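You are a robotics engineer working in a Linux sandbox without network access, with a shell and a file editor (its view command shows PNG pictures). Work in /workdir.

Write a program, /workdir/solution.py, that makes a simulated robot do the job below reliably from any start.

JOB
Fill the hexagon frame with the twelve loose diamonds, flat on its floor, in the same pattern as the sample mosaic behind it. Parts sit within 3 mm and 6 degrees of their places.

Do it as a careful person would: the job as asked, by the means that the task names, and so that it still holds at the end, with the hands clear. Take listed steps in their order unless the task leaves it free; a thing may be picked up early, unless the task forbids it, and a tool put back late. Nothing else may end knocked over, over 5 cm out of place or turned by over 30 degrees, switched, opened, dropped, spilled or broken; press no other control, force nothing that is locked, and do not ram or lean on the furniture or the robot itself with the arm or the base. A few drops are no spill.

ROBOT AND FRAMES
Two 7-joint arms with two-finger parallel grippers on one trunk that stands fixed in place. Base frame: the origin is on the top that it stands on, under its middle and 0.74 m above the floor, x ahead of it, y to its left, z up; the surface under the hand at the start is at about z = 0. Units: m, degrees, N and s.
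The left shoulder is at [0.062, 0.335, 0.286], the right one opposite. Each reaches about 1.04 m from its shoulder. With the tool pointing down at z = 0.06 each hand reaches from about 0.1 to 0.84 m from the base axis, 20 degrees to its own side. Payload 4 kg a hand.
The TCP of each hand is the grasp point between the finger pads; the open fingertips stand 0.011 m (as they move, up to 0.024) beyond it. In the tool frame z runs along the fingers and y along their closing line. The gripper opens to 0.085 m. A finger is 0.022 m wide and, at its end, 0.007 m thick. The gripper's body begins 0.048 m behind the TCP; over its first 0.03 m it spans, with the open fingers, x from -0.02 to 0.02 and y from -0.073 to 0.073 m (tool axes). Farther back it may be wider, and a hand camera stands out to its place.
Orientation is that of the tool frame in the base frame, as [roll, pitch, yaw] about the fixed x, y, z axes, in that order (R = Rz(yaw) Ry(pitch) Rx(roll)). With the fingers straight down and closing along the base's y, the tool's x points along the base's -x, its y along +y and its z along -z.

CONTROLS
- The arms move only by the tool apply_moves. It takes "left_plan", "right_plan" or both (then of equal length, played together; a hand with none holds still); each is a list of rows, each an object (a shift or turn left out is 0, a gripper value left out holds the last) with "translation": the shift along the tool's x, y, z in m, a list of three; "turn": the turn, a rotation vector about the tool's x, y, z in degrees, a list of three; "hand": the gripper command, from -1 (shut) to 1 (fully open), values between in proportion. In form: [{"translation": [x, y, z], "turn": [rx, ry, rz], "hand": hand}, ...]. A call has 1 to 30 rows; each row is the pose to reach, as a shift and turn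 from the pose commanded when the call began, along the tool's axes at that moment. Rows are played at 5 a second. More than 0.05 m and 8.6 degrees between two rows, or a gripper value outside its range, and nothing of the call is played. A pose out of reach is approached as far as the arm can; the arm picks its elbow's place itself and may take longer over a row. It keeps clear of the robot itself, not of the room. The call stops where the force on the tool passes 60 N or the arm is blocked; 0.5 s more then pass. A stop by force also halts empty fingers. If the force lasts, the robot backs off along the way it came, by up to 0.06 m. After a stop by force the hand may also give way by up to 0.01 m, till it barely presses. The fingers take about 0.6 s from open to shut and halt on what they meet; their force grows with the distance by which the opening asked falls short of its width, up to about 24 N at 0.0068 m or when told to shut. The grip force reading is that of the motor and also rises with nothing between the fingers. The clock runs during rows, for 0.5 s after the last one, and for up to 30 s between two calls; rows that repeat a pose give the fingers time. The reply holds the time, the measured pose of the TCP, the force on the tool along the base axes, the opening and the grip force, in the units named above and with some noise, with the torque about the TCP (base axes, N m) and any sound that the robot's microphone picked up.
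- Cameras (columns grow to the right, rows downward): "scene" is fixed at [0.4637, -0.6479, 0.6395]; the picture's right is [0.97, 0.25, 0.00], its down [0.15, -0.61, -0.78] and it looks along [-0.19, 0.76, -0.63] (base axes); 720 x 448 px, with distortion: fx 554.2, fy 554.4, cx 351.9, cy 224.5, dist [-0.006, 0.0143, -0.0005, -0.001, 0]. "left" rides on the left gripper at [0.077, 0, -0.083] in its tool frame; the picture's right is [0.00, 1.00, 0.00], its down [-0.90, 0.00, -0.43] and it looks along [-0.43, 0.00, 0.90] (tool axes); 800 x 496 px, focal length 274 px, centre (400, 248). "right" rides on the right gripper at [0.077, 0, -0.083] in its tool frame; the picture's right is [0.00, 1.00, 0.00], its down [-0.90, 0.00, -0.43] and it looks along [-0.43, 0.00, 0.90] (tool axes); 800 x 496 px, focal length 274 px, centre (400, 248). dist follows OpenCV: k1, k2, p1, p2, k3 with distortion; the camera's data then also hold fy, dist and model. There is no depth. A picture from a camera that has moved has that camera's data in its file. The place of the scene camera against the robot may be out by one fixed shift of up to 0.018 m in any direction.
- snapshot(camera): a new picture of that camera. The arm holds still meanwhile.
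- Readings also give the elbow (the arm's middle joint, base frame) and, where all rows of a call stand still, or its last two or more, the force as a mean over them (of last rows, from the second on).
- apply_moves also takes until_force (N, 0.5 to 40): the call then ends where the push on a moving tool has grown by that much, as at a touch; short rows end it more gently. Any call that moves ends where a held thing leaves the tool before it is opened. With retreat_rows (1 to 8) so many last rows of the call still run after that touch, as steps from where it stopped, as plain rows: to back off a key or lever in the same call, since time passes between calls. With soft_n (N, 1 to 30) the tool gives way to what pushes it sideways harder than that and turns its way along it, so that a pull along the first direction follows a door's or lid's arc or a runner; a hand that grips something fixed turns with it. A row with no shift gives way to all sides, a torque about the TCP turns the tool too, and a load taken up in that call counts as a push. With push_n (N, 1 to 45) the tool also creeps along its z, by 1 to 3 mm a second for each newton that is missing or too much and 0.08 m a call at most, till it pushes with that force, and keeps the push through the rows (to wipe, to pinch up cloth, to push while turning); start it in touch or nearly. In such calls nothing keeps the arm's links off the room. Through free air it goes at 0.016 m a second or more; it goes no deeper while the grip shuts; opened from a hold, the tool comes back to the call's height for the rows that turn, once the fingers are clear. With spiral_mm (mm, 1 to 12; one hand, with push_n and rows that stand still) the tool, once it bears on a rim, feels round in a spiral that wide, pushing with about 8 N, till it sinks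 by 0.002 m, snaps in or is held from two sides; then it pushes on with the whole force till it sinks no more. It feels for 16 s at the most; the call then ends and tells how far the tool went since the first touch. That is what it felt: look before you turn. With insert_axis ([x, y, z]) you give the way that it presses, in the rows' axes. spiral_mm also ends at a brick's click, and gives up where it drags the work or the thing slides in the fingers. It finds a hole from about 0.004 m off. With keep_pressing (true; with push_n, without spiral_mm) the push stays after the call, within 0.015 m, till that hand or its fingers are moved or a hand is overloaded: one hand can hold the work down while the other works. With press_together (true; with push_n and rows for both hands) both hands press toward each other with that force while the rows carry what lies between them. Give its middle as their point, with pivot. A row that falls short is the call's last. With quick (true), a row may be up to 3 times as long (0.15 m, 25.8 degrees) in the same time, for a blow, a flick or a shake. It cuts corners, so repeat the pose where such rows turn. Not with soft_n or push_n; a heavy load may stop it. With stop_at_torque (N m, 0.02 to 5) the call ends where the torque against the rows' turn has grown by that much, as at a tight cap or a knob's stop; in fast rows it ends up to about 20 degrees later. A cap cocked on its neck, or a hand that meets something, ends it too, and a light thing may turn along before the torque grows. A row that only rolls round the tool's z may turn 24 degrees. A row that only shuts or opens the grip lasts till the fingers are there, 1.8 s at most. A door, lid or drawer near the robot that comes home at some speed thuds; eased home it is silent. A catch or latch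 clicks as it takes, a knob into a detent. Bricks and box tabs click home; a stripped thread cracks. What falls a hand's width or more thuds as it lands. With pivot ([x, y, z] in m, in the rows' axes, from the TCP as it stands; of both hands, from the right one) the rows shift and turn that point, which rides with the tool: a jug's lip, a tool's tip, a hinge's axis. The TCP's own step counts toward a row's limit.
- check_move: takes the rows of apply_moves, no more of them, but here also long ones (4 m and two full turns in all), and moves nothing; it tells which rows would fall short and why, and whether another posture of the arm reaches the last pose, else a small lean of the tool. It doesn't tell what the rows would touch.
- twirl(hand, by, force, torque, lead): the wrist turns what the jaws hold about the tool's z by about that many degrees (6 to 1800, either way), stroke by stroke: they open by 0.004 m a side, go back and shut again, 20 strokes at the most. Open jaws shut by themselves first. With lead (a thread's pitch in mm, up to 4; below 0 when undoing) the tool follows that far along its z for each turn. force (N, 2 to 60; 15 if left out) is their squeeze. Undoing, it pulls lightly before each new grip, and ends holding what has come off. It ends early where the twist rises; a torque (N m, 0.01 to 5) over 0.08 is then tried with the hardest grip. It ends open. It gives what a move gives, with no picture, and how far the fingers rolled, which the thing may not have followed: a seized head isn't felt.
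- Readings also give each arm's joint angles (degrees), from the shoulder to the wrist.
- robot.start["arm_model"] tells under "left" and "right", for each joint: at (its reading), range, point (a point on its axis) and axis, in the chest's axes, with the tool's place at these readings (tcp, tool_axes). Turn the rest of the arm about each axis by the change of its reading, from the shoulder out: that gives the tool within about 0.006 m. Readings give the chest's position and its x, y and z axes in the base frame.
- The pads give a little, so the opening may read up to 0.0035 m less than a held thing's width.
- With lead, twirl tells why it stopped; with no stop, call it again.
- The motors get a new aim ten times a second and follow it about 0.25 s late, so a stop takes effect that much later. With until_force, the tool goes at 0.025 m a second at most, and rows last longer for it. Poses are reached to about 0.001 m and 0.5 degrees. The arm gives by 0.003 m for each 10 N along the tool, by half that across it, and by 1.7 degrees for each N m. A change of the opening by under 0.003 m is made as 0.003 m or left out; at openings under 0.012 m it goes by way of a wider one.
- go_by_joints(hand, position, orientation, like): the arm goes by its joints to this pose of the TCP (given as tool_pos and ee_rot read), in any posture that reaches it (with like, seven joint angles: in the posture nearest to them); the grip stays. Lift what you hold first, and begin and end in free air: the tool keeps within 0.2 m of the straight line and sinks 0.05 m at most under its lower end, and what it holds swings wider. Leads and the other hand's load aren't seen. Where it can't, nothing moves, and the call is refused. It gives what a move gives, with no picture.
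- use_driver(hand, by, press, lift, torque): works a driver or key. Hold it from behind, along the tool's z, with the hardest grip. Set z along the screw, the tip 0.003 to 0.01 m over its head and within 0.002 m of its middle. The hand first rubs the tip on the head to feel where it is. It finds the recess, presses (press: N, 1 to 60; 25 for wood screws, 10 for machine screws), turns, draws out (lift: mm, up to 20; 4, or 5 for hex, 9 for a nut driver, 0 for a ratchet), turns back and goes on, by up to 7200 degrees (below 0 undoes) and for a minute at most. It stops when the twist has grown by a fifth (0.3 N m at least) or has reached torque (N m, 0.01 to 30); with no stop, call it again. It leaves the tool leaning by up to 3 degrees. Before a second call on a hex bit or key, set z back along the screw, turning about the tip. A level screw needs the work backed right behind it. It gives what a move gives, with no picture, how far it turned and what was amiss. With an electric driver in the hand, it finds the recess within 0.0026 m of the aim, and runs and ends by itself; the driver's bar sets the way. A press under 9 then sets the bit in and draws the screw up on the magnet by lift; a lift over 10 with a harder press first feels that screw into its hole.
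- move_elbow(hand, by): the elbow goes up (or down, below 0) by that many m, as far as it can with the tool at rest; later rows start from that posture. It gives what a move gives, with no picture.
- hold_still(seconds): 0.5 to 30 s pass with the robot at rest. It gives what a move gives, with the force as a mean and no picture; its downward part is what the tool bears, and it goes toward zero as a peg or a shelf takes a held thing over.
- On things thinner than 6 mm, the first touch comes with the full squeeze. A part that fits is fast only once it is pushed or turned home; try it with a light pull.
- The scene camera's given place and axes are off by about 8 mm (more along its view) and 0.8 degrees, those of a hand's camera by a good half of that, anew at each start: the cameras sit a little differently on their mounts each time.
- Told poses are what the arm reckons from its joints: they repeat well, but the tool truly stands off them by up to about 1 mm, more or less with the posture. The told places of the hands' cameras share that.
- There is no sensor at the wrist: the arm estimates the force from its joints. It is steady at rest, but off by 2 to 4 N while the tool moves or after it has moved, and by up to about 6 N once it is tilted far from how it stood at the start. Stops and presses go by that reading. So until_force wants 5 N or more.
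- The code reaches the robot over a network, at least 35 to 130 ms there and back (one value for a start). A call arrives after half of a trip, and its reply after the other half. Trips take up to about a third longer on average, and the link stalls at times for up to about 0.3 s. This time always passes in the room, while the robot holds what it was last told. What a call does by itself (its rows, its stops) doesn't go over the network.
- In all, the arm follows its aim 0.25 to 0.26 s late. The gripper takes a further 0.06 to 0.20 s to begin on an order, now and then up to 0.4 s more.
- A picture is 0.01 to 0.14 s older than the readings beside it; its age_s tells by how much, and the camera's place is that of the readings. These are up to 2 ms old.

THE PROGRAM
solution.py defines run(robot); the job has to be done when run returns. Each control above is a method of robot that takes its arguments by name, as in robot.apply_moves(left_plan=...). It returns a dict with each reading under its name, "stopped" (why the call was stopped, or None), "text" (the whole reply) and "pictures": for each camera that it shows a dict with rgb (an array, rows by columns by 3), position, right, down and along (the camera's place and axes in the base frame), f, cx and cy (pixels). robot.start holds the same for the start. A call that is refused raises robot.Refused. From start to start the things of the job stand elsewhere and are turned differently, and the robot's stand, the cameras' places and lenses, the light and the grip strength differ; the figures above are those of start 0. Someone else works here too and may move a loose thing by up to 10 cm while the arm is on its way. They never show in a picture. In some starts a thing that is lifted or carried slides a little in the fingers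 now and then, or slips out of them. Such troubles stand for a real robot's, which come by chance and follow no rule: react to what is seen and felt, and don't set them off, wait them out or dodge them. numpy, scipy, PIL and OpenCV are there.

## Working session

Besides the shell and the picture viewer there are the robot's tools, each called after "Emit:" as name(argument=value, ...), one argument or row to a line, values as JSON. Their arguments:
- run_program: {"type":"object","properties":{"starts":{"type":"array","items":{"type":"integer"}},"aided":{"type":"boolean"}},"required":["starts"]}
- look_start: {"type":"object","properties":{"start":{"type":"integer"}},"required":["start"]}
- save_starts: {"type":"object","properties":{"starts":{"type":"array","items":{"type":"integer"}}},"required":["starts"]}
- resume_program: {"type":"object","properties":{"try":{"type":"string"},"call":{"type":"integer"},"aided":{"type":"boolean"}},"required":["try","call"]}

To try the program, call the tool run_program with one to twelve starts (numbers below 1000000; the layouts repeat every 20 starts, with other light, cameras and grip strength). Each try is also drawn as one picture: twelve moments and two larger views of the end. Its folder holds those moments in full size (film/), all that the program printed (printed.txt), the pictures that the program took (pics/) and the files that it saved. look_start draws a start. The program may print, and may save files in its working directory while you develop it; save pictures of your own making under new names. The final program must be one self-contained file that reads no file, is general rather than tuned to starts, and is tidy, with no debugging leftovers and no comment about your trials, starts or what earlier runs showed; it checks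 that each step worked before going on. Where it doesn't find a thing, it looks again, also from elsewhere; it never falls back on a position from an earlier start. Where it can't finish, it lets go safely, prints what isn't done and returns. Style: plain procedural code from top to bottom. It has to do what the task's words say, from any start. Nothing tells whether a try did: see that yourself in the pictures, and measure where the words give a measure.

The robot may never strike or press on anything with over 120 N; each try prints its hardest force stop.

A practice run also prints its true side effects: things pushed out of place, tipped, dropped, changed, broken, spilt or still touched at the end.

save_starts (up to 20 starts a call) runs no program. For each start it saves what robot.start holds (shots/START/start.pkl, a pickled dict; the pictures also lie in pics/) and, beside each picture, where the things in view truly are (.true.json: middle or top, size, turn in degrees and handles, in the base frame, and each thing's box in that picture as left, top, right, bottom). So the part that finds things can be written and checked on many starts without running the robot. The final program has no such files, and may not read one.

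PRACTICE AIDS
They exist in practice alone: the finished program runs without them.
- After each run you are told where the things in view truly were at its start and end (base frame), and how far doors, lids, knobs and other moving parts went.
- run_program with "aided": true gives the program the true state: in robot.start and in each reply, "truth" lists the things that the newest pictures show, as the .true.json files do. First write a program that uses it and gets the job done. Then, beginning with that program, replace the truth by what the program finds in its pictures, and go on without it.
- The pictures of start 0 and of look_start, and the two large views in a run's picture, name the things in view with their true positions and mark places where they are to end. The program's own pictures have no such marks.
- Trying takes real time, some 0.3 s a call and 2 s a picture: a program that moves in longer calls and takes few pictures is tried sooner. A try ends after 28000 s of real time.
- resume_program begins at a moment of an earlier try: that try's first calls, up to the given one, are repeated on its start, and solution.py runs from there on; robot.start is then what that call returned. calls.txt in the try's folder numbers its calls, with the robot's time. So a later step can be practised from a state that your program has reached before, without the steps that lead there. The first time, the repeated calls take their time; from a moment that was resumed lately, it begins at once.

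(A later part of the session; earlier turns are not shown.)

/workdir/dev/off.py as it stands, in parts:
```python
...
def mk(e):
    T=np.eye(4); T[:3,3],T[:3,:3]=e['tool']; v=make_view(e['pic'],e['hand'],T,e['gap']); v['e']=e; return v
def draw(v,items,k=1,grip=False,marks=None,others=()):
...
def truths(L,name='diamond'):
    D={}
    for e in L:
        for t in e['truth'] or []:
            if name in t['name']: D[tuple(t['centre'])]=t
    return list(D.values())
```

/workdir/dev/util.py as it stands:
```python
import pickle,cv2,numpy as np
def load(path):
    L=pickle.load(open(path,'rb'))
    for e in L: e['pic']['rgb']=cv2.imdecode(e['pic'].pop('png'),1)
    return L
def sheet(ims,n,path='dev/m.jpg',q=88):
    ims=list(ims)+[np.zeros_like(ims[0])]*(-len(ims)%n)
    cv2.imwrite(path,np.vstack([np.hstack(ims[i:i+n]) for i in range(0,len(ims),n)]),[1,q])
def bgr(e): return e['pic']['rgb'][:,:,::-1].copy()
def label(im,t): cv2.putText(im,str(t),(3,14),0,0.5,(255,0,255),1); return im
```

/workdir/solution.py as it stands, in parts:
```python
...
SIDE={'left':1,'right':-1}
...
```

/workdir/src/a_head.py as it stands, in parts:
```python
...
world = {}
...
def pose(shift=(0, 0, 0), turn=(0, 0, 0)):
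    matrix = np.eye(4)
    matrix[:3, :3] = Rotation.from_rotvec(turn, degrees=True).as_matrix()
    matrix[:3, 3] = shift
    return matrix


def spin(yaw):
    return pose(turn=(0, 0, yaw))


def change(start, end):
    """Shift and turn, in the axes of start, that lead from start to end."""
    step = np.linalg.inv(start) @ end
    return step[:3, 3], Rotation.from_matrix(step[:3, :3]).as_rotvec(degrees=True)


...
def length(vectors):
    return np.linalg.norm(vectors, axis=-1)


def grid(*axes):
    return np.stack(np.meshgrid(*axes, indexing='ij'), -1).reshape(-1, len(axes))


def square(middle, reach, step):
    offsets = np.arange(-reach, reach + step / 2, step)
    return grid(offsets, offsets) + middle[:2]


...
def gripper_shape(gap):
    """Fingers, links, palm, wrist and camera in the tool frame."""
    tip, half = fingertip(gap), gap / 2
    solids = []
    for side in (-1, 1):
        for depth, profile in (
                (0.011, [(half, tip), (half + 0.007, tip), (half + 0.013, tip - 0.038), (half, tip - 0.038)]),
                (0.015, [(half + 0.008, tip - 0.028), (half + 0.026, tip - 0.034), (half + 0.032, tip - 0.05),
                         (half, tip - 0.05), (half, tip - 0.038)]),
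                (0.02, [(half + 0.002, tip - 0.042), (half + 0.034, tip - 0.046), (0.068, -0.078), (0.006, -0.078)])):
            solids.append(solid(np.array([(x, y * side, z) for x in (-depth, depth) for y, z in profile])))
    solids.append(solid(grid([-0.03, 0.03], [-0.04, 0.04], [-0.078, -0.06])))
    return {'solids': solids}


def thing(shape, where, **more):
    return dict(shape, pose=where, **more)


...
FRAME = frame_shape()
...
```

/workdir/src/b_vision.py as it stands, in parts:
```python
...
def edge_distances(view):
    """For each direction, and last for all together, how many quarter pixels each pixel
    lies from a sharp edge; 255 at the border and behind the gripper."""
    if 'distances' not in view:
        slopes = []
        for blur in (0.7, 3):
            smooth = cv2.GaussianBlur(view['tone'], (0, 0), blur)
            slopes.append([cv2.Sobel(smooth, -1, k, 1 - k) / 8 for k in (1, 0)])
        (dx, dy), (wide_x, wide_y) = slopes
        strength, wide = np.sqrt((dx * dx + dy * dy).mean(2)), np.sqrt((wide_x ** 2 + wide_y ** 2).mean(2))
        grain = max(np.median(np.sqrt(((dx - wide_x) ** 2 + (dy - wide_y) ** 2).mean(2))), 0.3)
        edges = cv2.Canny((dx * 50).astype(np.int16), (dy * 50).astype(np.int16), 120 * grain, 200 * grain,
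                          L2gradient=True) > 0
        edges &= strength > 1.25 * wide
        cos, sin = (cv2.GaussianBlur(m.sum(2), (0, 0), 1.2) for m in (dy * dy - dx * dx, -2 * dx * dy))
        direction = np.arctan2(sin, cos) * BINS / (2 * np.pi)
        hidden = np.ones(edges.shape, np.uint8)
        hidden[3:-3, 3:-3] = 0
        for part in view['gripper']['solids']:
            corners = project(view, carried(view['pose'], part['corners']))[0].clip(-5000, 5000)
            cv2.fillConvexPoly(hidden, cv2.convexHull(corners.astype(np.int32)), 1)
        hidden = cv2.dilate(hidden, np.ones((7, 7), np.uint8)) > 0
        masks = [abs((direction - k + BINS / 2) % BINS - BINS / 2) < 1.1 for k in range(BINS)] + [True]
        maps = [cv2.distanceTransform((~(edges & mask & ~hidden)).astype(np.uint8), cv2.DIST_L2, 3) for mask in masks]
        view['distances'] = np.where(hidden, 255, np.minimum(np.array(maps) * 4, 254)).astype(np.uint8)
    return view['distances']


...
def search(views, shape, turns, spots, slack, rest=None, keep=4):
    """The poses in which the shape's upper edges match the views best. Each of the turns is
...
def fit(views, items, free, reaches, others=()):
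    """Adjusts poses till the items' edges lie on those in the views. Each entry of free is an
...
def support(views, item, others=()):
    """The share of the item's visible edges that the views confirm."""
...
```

View /workdir/dev/m.jpg

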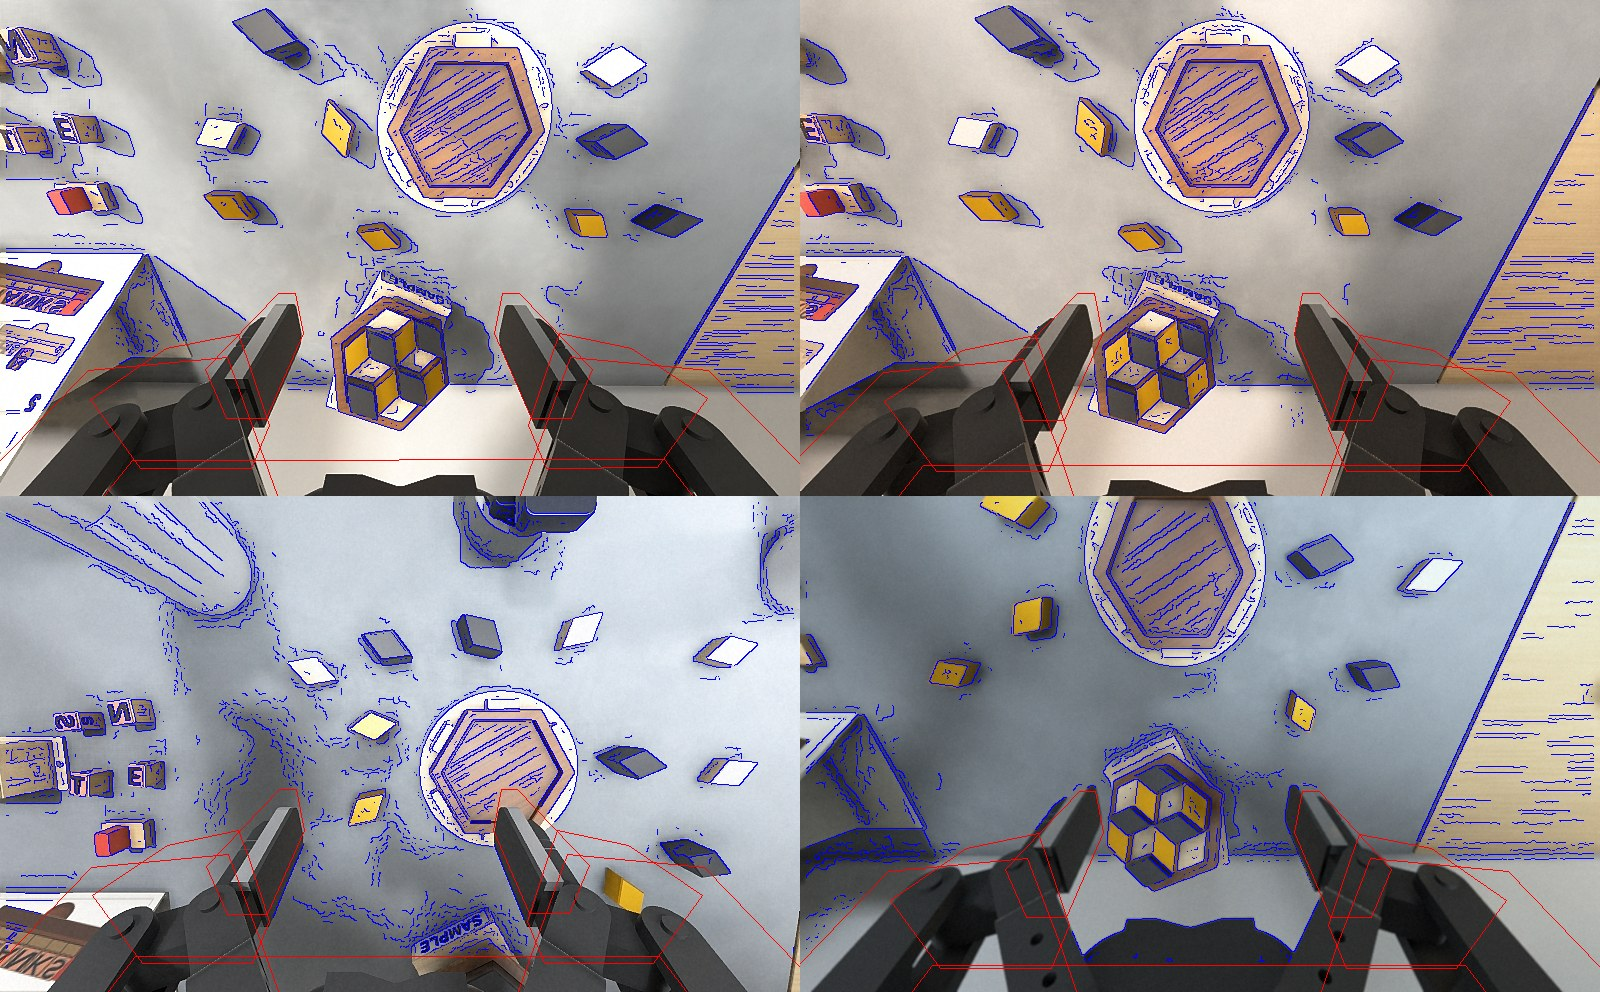

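```bash
cd /workdir; sed -i 's/120 \* grain, 200 \* grain/160 * grain, 280 * grain/' src/b_vision.py; cat > src/c_find.py <<'E'
# ---------------------------------------------------------------- finding things

VIEW_ERROR = (0.0004, 0.0004, 0.0003, 0.08, 0.08, 0.08)     # of a told tool pose
MOUNT_ERROR = (0.006, 0.006, 0.006, 0.6, 0.6, 0.6)          # of a told camera mount


def sliding(shift, turn, rise=1e-5, tilt=1e-3):
    """The freedom of a thing that lies flat."""
    return shift, shift, rise, tilt, tilt, turn


def find_frame(views):
    """The frame as it shows best in one of the views, or None."""
    spots = grid(np.arange(0.12, 0.56, 0.005), np.arange(-0.25, 0.3, 0.005))
    turns = [spin(yaw) for yaw in range(-30, 30, 5)]
    best, frame = 0.55, None
    for view in views:
        for _, where in search([view], FRAME, turns, spots, 0.005, keep=2):
            trial = thing(FRAME, where)
            fit([view], [trial], [(trial, where, sliding(0.01, 5, 0.01, 0.5))], (0.005, 0.003, 0.002))
            share = support([view], trial)
            if share > best:
                best, frame = share, thing(FRAME, pose((*trial['pose'][:2, 3], 0), (0, 0, heading(trial['pose']))))
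    return frame


def heading(matrix):
    return np.degrees(np.arctan2(matrix[1, 0], matrix[0, 0]))


def fit_mount(views, frame, others=()):
    """Finds where the camera sits on its hand from views of the frame from all round.
    Gives the frame as this arm reckons it, or None if the views disagree."""
    frame, mount = dict(frame), views[0]['mount']
    turned = spin(heading(frame['pose']))
    for count, view in enumerate(views, 1):
        turns = [pose((0, 0, z)) @ turned for z in np.arange(-0.018, 0.019, 0.003)]
        found = search([view], FRAME, turns, square(frame['pose'][:3, 3], 0.027, 0.003), 0.004, keep=1)
        if found:
            view['pose'] = frame['pose'] @ np.linalg.inv(found[0][1]) @ view['told']
            fit([view], [frame], [(view, view['pose'], (0.005, 0.005, 0.005, 1, 1, 1))], (0.004, 0.002), others)
    free = [(mount, mount['told'], MOUNT_ERROR), (frame, frame['pose'], sliding(0.02, 5))]
    fit(views, [frame], free + [(view, view['told'], VIEW_ERROR) for view in views], (0.003, 0.002, 0.001, 0.001), others)
    agree = [support([view], frame, others) > 0.5 and length(change(view['told'], view['pose'])[0]) < 0.0015
             for view in views]
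    return frame if np.mean(agree) > 0.8 else None


E
cat > dev/t.py <<'E'
exec(open('dev/off.py').read())
ims=[]; OUT={}
for f in ['006_start14','006_start10','005_start0','005_start2','005_start14','005_start16']:
    L=load(f'runs/{f}/log.pkl'); world['mount']={}
    V=[mk(e) for e in L if e['tag'] in('survey','calib')]
    t=time.time(); fr=find_frame([v for v in V if v['e']['tag']=='survey'][:2]); print(f,truths(L,'hexagon')[0]['centre'],fr['pose'][:3,3]*1e3,heading(fr['pose']),round(time.time()-t,1))
    for h in SIDE:
        C=[v for v in V if v['e']['tag']=='calib' and v['e']['hand']==h]
        if not C: continue
        t=time.time(); g=fit_mount(C,fr); m=world['mount'][h]; s,w=change(m['told'],m['pose'])
        print('  ',h,None if g is None else (g['pose'][:2,3]*1e3,round(heading(g['pose']),2)),s*1e3,w,round(time.time()-t,1),np.array([support([v],g or fr) for v in C]),np.array([length(change(v['told'],v['pose'])[0])*1e3 for v in C]))
        OUT[f,h]=(m,(g or fr)['pose'])
        if f[:3]=='006': ims.append(draw(C[2],[g or fr],2,marks=0.001,grip=True)[:,300:1300])
pickle.dump(OUT,open('dev/mounts.pkl','wb'))
sheet(ims,2)
E
python3 dev/t.py
```

```text
006_start14 [0.335, 0.048, 0.011] [335.03  49.47   0.  ] -0.35903585400204197 0.7
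   right (array([335.14,  48.18]), np.float64(-0.2)) [-0.53 -2.59  3.46] [-0.3  -0.16 -0.06] 1.0 [0.9  0.95 0.91 0.88 0.89 0.87] [0.2  0.1  0.14 0.15 0.16 0.2 ]
   left (array([335.15,  48.23]), np.float64(-0.02)) [ 1.73 -1.9   4.41] [-0.16  0.04  0.01] 1.0 [0.91 0.9  0.87 0.9  0.88 0.89] [0.14 0.08 0.16 0.09 0.08 0.16]
006_start10 [0.285, -0.002, 0.011] [289.47  -3.     0.  ] 0.5464839881633277 0.6
   right (array([284.9 ,  -2.22]), np.float64(0.41)) [ 1.   -6.03 -1.07] [-0.3  -0.18 -0.12] 1.0 [0.89 0.92 0.9  0.9  0.86 0.88] [0.09 0.2  0.21 0.3  0.2  0.22]
   left (array([285.15,  -1.46]), np.float64(0.02)) [ 1.77  4.1  -6.91] [0.02 0.43 0.18] 1.0 [0.93 0.86 0.84 0.82 0.83 0.92] [0.2  0.18 0.18 0.07 0.28 0.19]
005_start0 [0.285, 0.048, 0.011] [288.74  45.68   0.  ] 0.21103308026297043 0.6
   right (array([285.07,  48.36]), np.float64(0.15)) [ 1.43 -2.33 -6.  ] [-0.24  0.06  0.03] 1.1 [0.92 0.85 0.87 0.84 0.83 0.87] [0.13 0.12 0.29 0.11 0.08 0.11]
   left (array([286.52,  48.24]), np.float64(0.04)) [-0.28 -0.37  1.78] [-0.77 -0.02 -0.  ] 0.2 [0.87] [0.01]
005_start2 [0.285, -0.002, 0.011] [287.9   -4.51   0.  ] -0.38158573541598206 0.6
   right (array([284.2 ,  -2.88]), np.float64(-0.37)) [ 3.24 -1.82 -4.11] [-0.12 -0.18 -0.09] 1.0 [0.91 0.86 0.88 0.89 0.86 0.9 ] [0.16 0.11 0.16 0.21 0.07 0.17]
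   left (array([285.68,   1.75]), np.float64(-0.39)) [-0.53 -1.4   6.53] [-0.71  0.45  0.07] 0.2 [0.88] [0.02]
005_start14 [0.335, 0.048, 0.011] [334.81  49.33   0.  ] -0.241976438085036 0.6
   right (array([335.2 ,  48.08]), np.float64(-0.18)) [-0.31 -2.34  3.03] [-0.28 -0.24 -0.1 ] 1.0 [0.9  0.97 0.91 0.89 0.88 0.87] [0.22 0.12 0.14 0.17 0.16 0.15]
   left (array([335.17,  47.98]), np.float64(0.14)) [ 0.11 -0.49  3.99] [0.25 0.33 0.05] 0.2 [0.86] [0.01]
005_start16 [0.285, 0.098, 0.011] [287.12  95.09   0.  ] 0.18751177580165312 0.6
   right (array([285.42,  99.39]), np.float64(0.16)) [-0.64 -4.05  3.14] [-0.4   0.55  0.26] 1.0 [0.88 0.83 0.86 0.86 0.83 0.91] [0.2  0.13 0.29 0.17 0.24 0.17]
   left (array([283.96,  96.76]), np.float64(0.43)) [-0.32  0.11 -0.48] [0.06 0.23 0.04] 0.2 [0.91] [0.]
```

View /workdir/dev/m.jpg

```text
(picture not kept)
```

```bash
cd /workdir; sed -i 's/grid(\[-0.03, 0.03\], \[-0.04, 0.04\], \[-0.078, -0.06\])/grid([-0.035, 0.035], [-0.04, 0.04], [-0.078, -0.06])/' src/a_head.py; cat >> dev/off.py <<'E'
def opened(f):
    L=load(f'/workdir/runs/{f}/log.pkl'); M=pickle.load(open('/workdir/dev/mounts.pkl','rb'))
    world['mount']={h:M[f,h][0] for h in SIDE}
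    return L,{h:thing(FRAME,M[f,h][1]) for h in SIDE}
RUNS=['006_start14','006_start10','005_start0','005_start2','005_start16']
E
cat > dev/t.py <<'E'
exec(open('dev/off.py').read())
ims=[]
for f in RUNS:
    L,F=opened(f); V=[mk(e) for e in L if e['tag']=='sample']+[mk(L[1])]; t=truths(L,'sample')[0]
    up=np.array([0,0,1.]); sh=dict(FRAME,lines=FRAME['lines'][0::2]); 
    res=[]
    for sl in range(30,76,3):
        turns=[pose((0,0,z),(0,0,t['yaw']+90))@pose(turn=(0,-sl,0)) for z in np.arange(0.04,0.09,0.003)]
        r=search(V,sh,turns,square(np.array(t['centre']),0.04,0.003),0.004,keep=1)
        if r: res.append((r[0][0],sl,r[0][1]))
    sc,sl,T=max(res,key=lambda r:r[0]); it=thing(FRAME,T); it['edges']=FRAME['edges'].reshape(6,14,5,3)[:,:6].reshape(-1,5,3)
    fit(V,[it],[(it,T,(.01,.01,.01,5,5,5))],(0.004,0.002,0.001,0.001))
    B=np.linalg.inv(pose((*t['centre'][:2],0),(0,0,t['yaw']+90)))@it['pose']
    print(f,t['centre'],t['yaw'],sc,sl,B[:3,3]*1e3,Rotation.from_matrix(B[:3,:3]).as_euler('xyz',degrees=True),support(V,it))
    if len(ims)<4: ims+= [draw(V[1],[it],2)[250:850,500:1100]]
L,F=opened('006_start14'); v=mk(L[3]); ims.append(draw(v,[],2)[0:600,1000:1600])
s=cv2.imread('shots/0/pics/000_scene.png'); ims.append(cv2.resize(s[40:280,320:560],(600,600),interpolation=cv2.INTER_CUBIC))
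sheet(ims,3)
E
python3 dev/t.py
```

```text
006_start14 [0.6, -0.028, 0.068] -117.0 0.918569803237915 60 [29.2   6.3  58.97] [  3.21 -67.1   -1.83] 0.27167245279830726
006_start10 [0.548, -0.024, 0.068] -61.0 0.9211019277572632 57 [38.12 -7.15 49.22] [ -1.68 -52.19  -3.45] 0.3446802947653519
005_start0 [0.503, -0.001, 0.068] -102.0 0.921650230884552 63 [46.25 -9.49 46.64] [ -2.4  -61.93   0.96] 0.2531438664062937
005_start2 [0.553, -0.015, 0.068] -102.0 0.9161416292190552 54 [ 27.19 -13.11  57.16] [  0.4  -58.73  -0.85] 0.2874098583651941
005_start16 [0.522, 0.113, 0.068] -115.0 0.9107856750488281 66 [49.35 -6.4  46.71] [  0.51 -63.26  -2.02] 0.20400275222053574
```

View /workdir/dev/m.jpg

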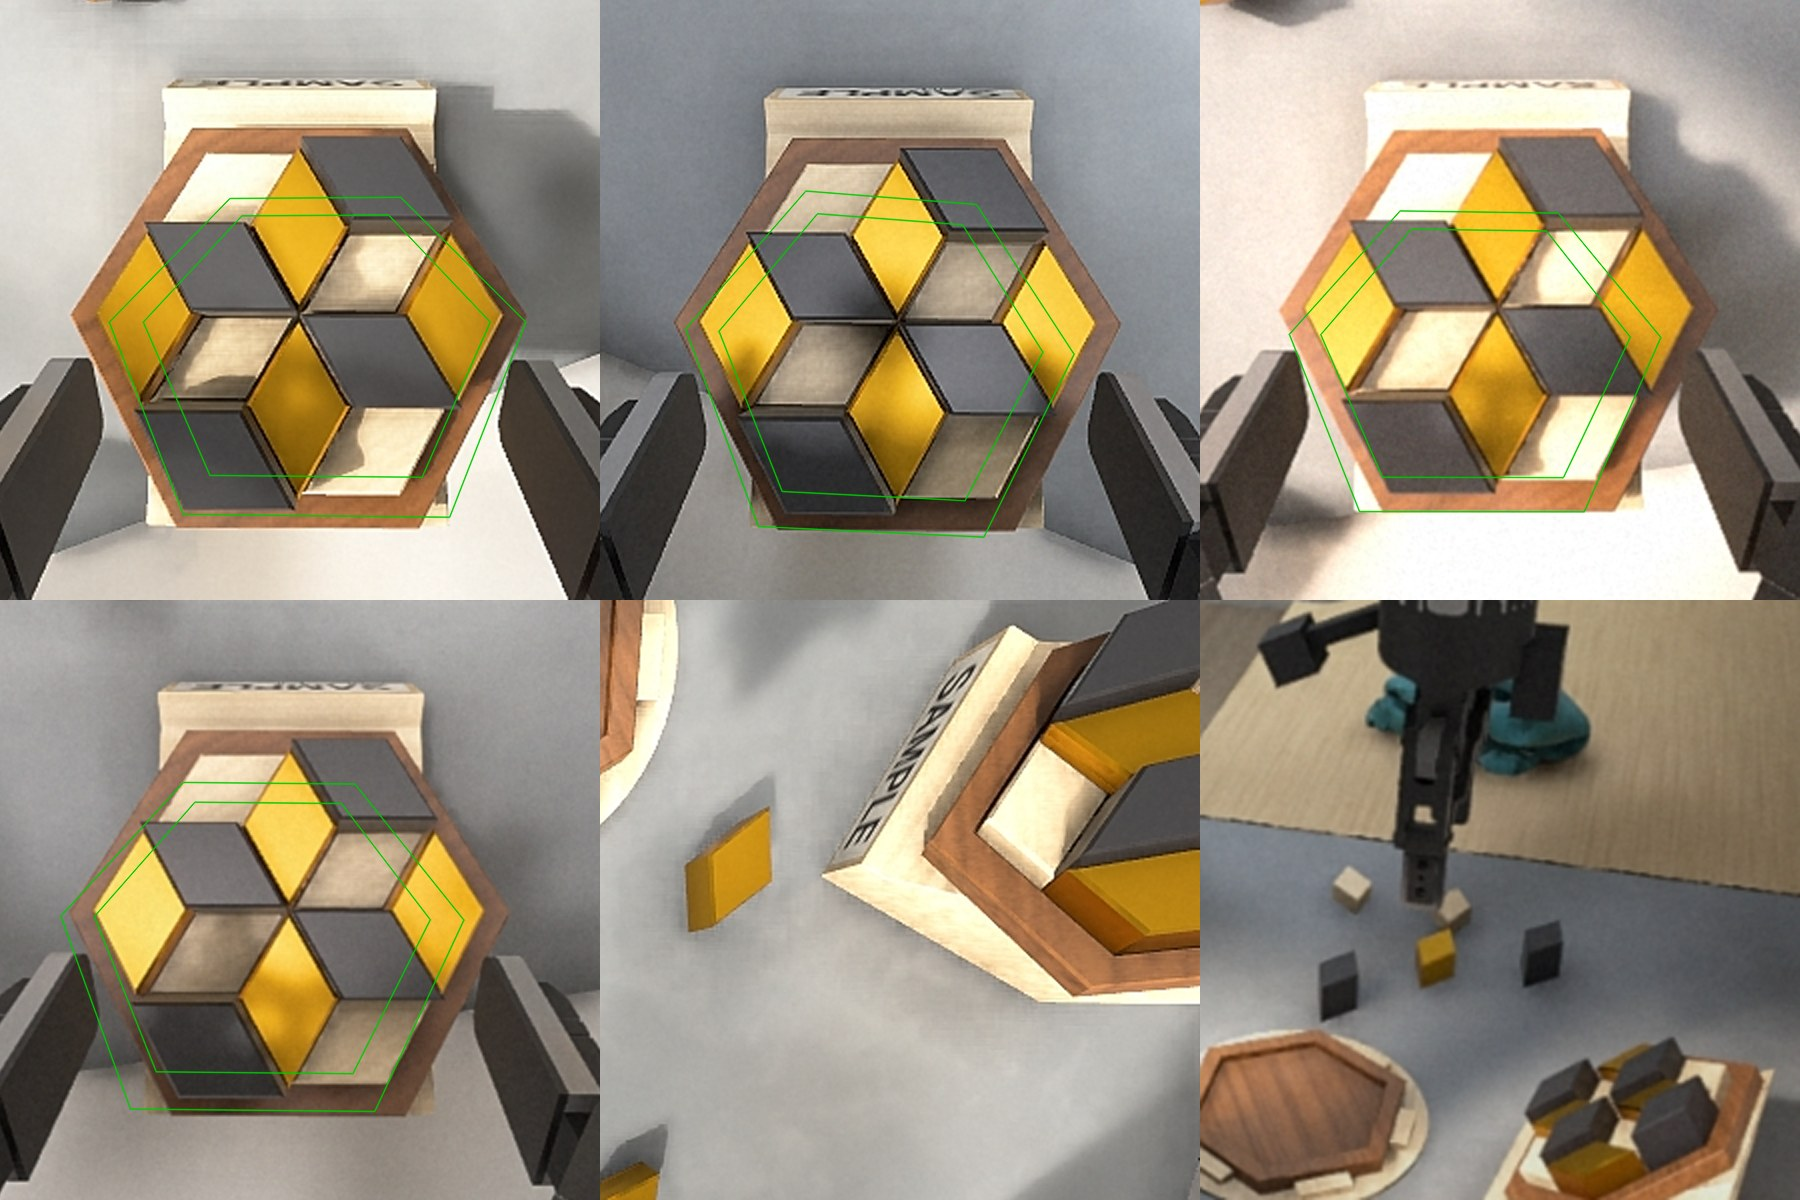

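```bash
cd /workdir; sed -i 's/range(30,76,3)/range(24,53,3)/; s/np.arange(0.04,0.09,0.003)/np.arange(0.04,0.1,0.003)/' dev/t.py; python3 dev/t.py
```

```text
006_start14 [0.6, -0.028, 0.068] -117.0 0.839921236038208 36 [11.07 -0.42 67.54] [  0.   -35.1    0.04] 0.8811528004700403
006_start10 [0.548, -0.024, 0.068] -61.0 0.8777217864990234 33 [10.39  0.25 67.71] [  0.23 -35.     0.1 ] 0.8924392097542374
005_start0 [0.503, -0.001, 0.068] -102.0 0.8962778449058533 36 [10.66  0.89 67.62] [ -0.4  -35.08   0.36] 0.892153164665007
005_start2 [0.553, -0.015, 0.068] -102.0 0.8875491619110107 36 [10.16 -1.94 67.63] [  0.26 -34.33  -0.17] 0.8155967216918505
005_start16 [0.522, 0.113, 0.068] -115.0 0.8761837482452393 36 [11.23  1.77 67.82] [ -0.28 -35.45   0.19] 0.7525428878898466
```

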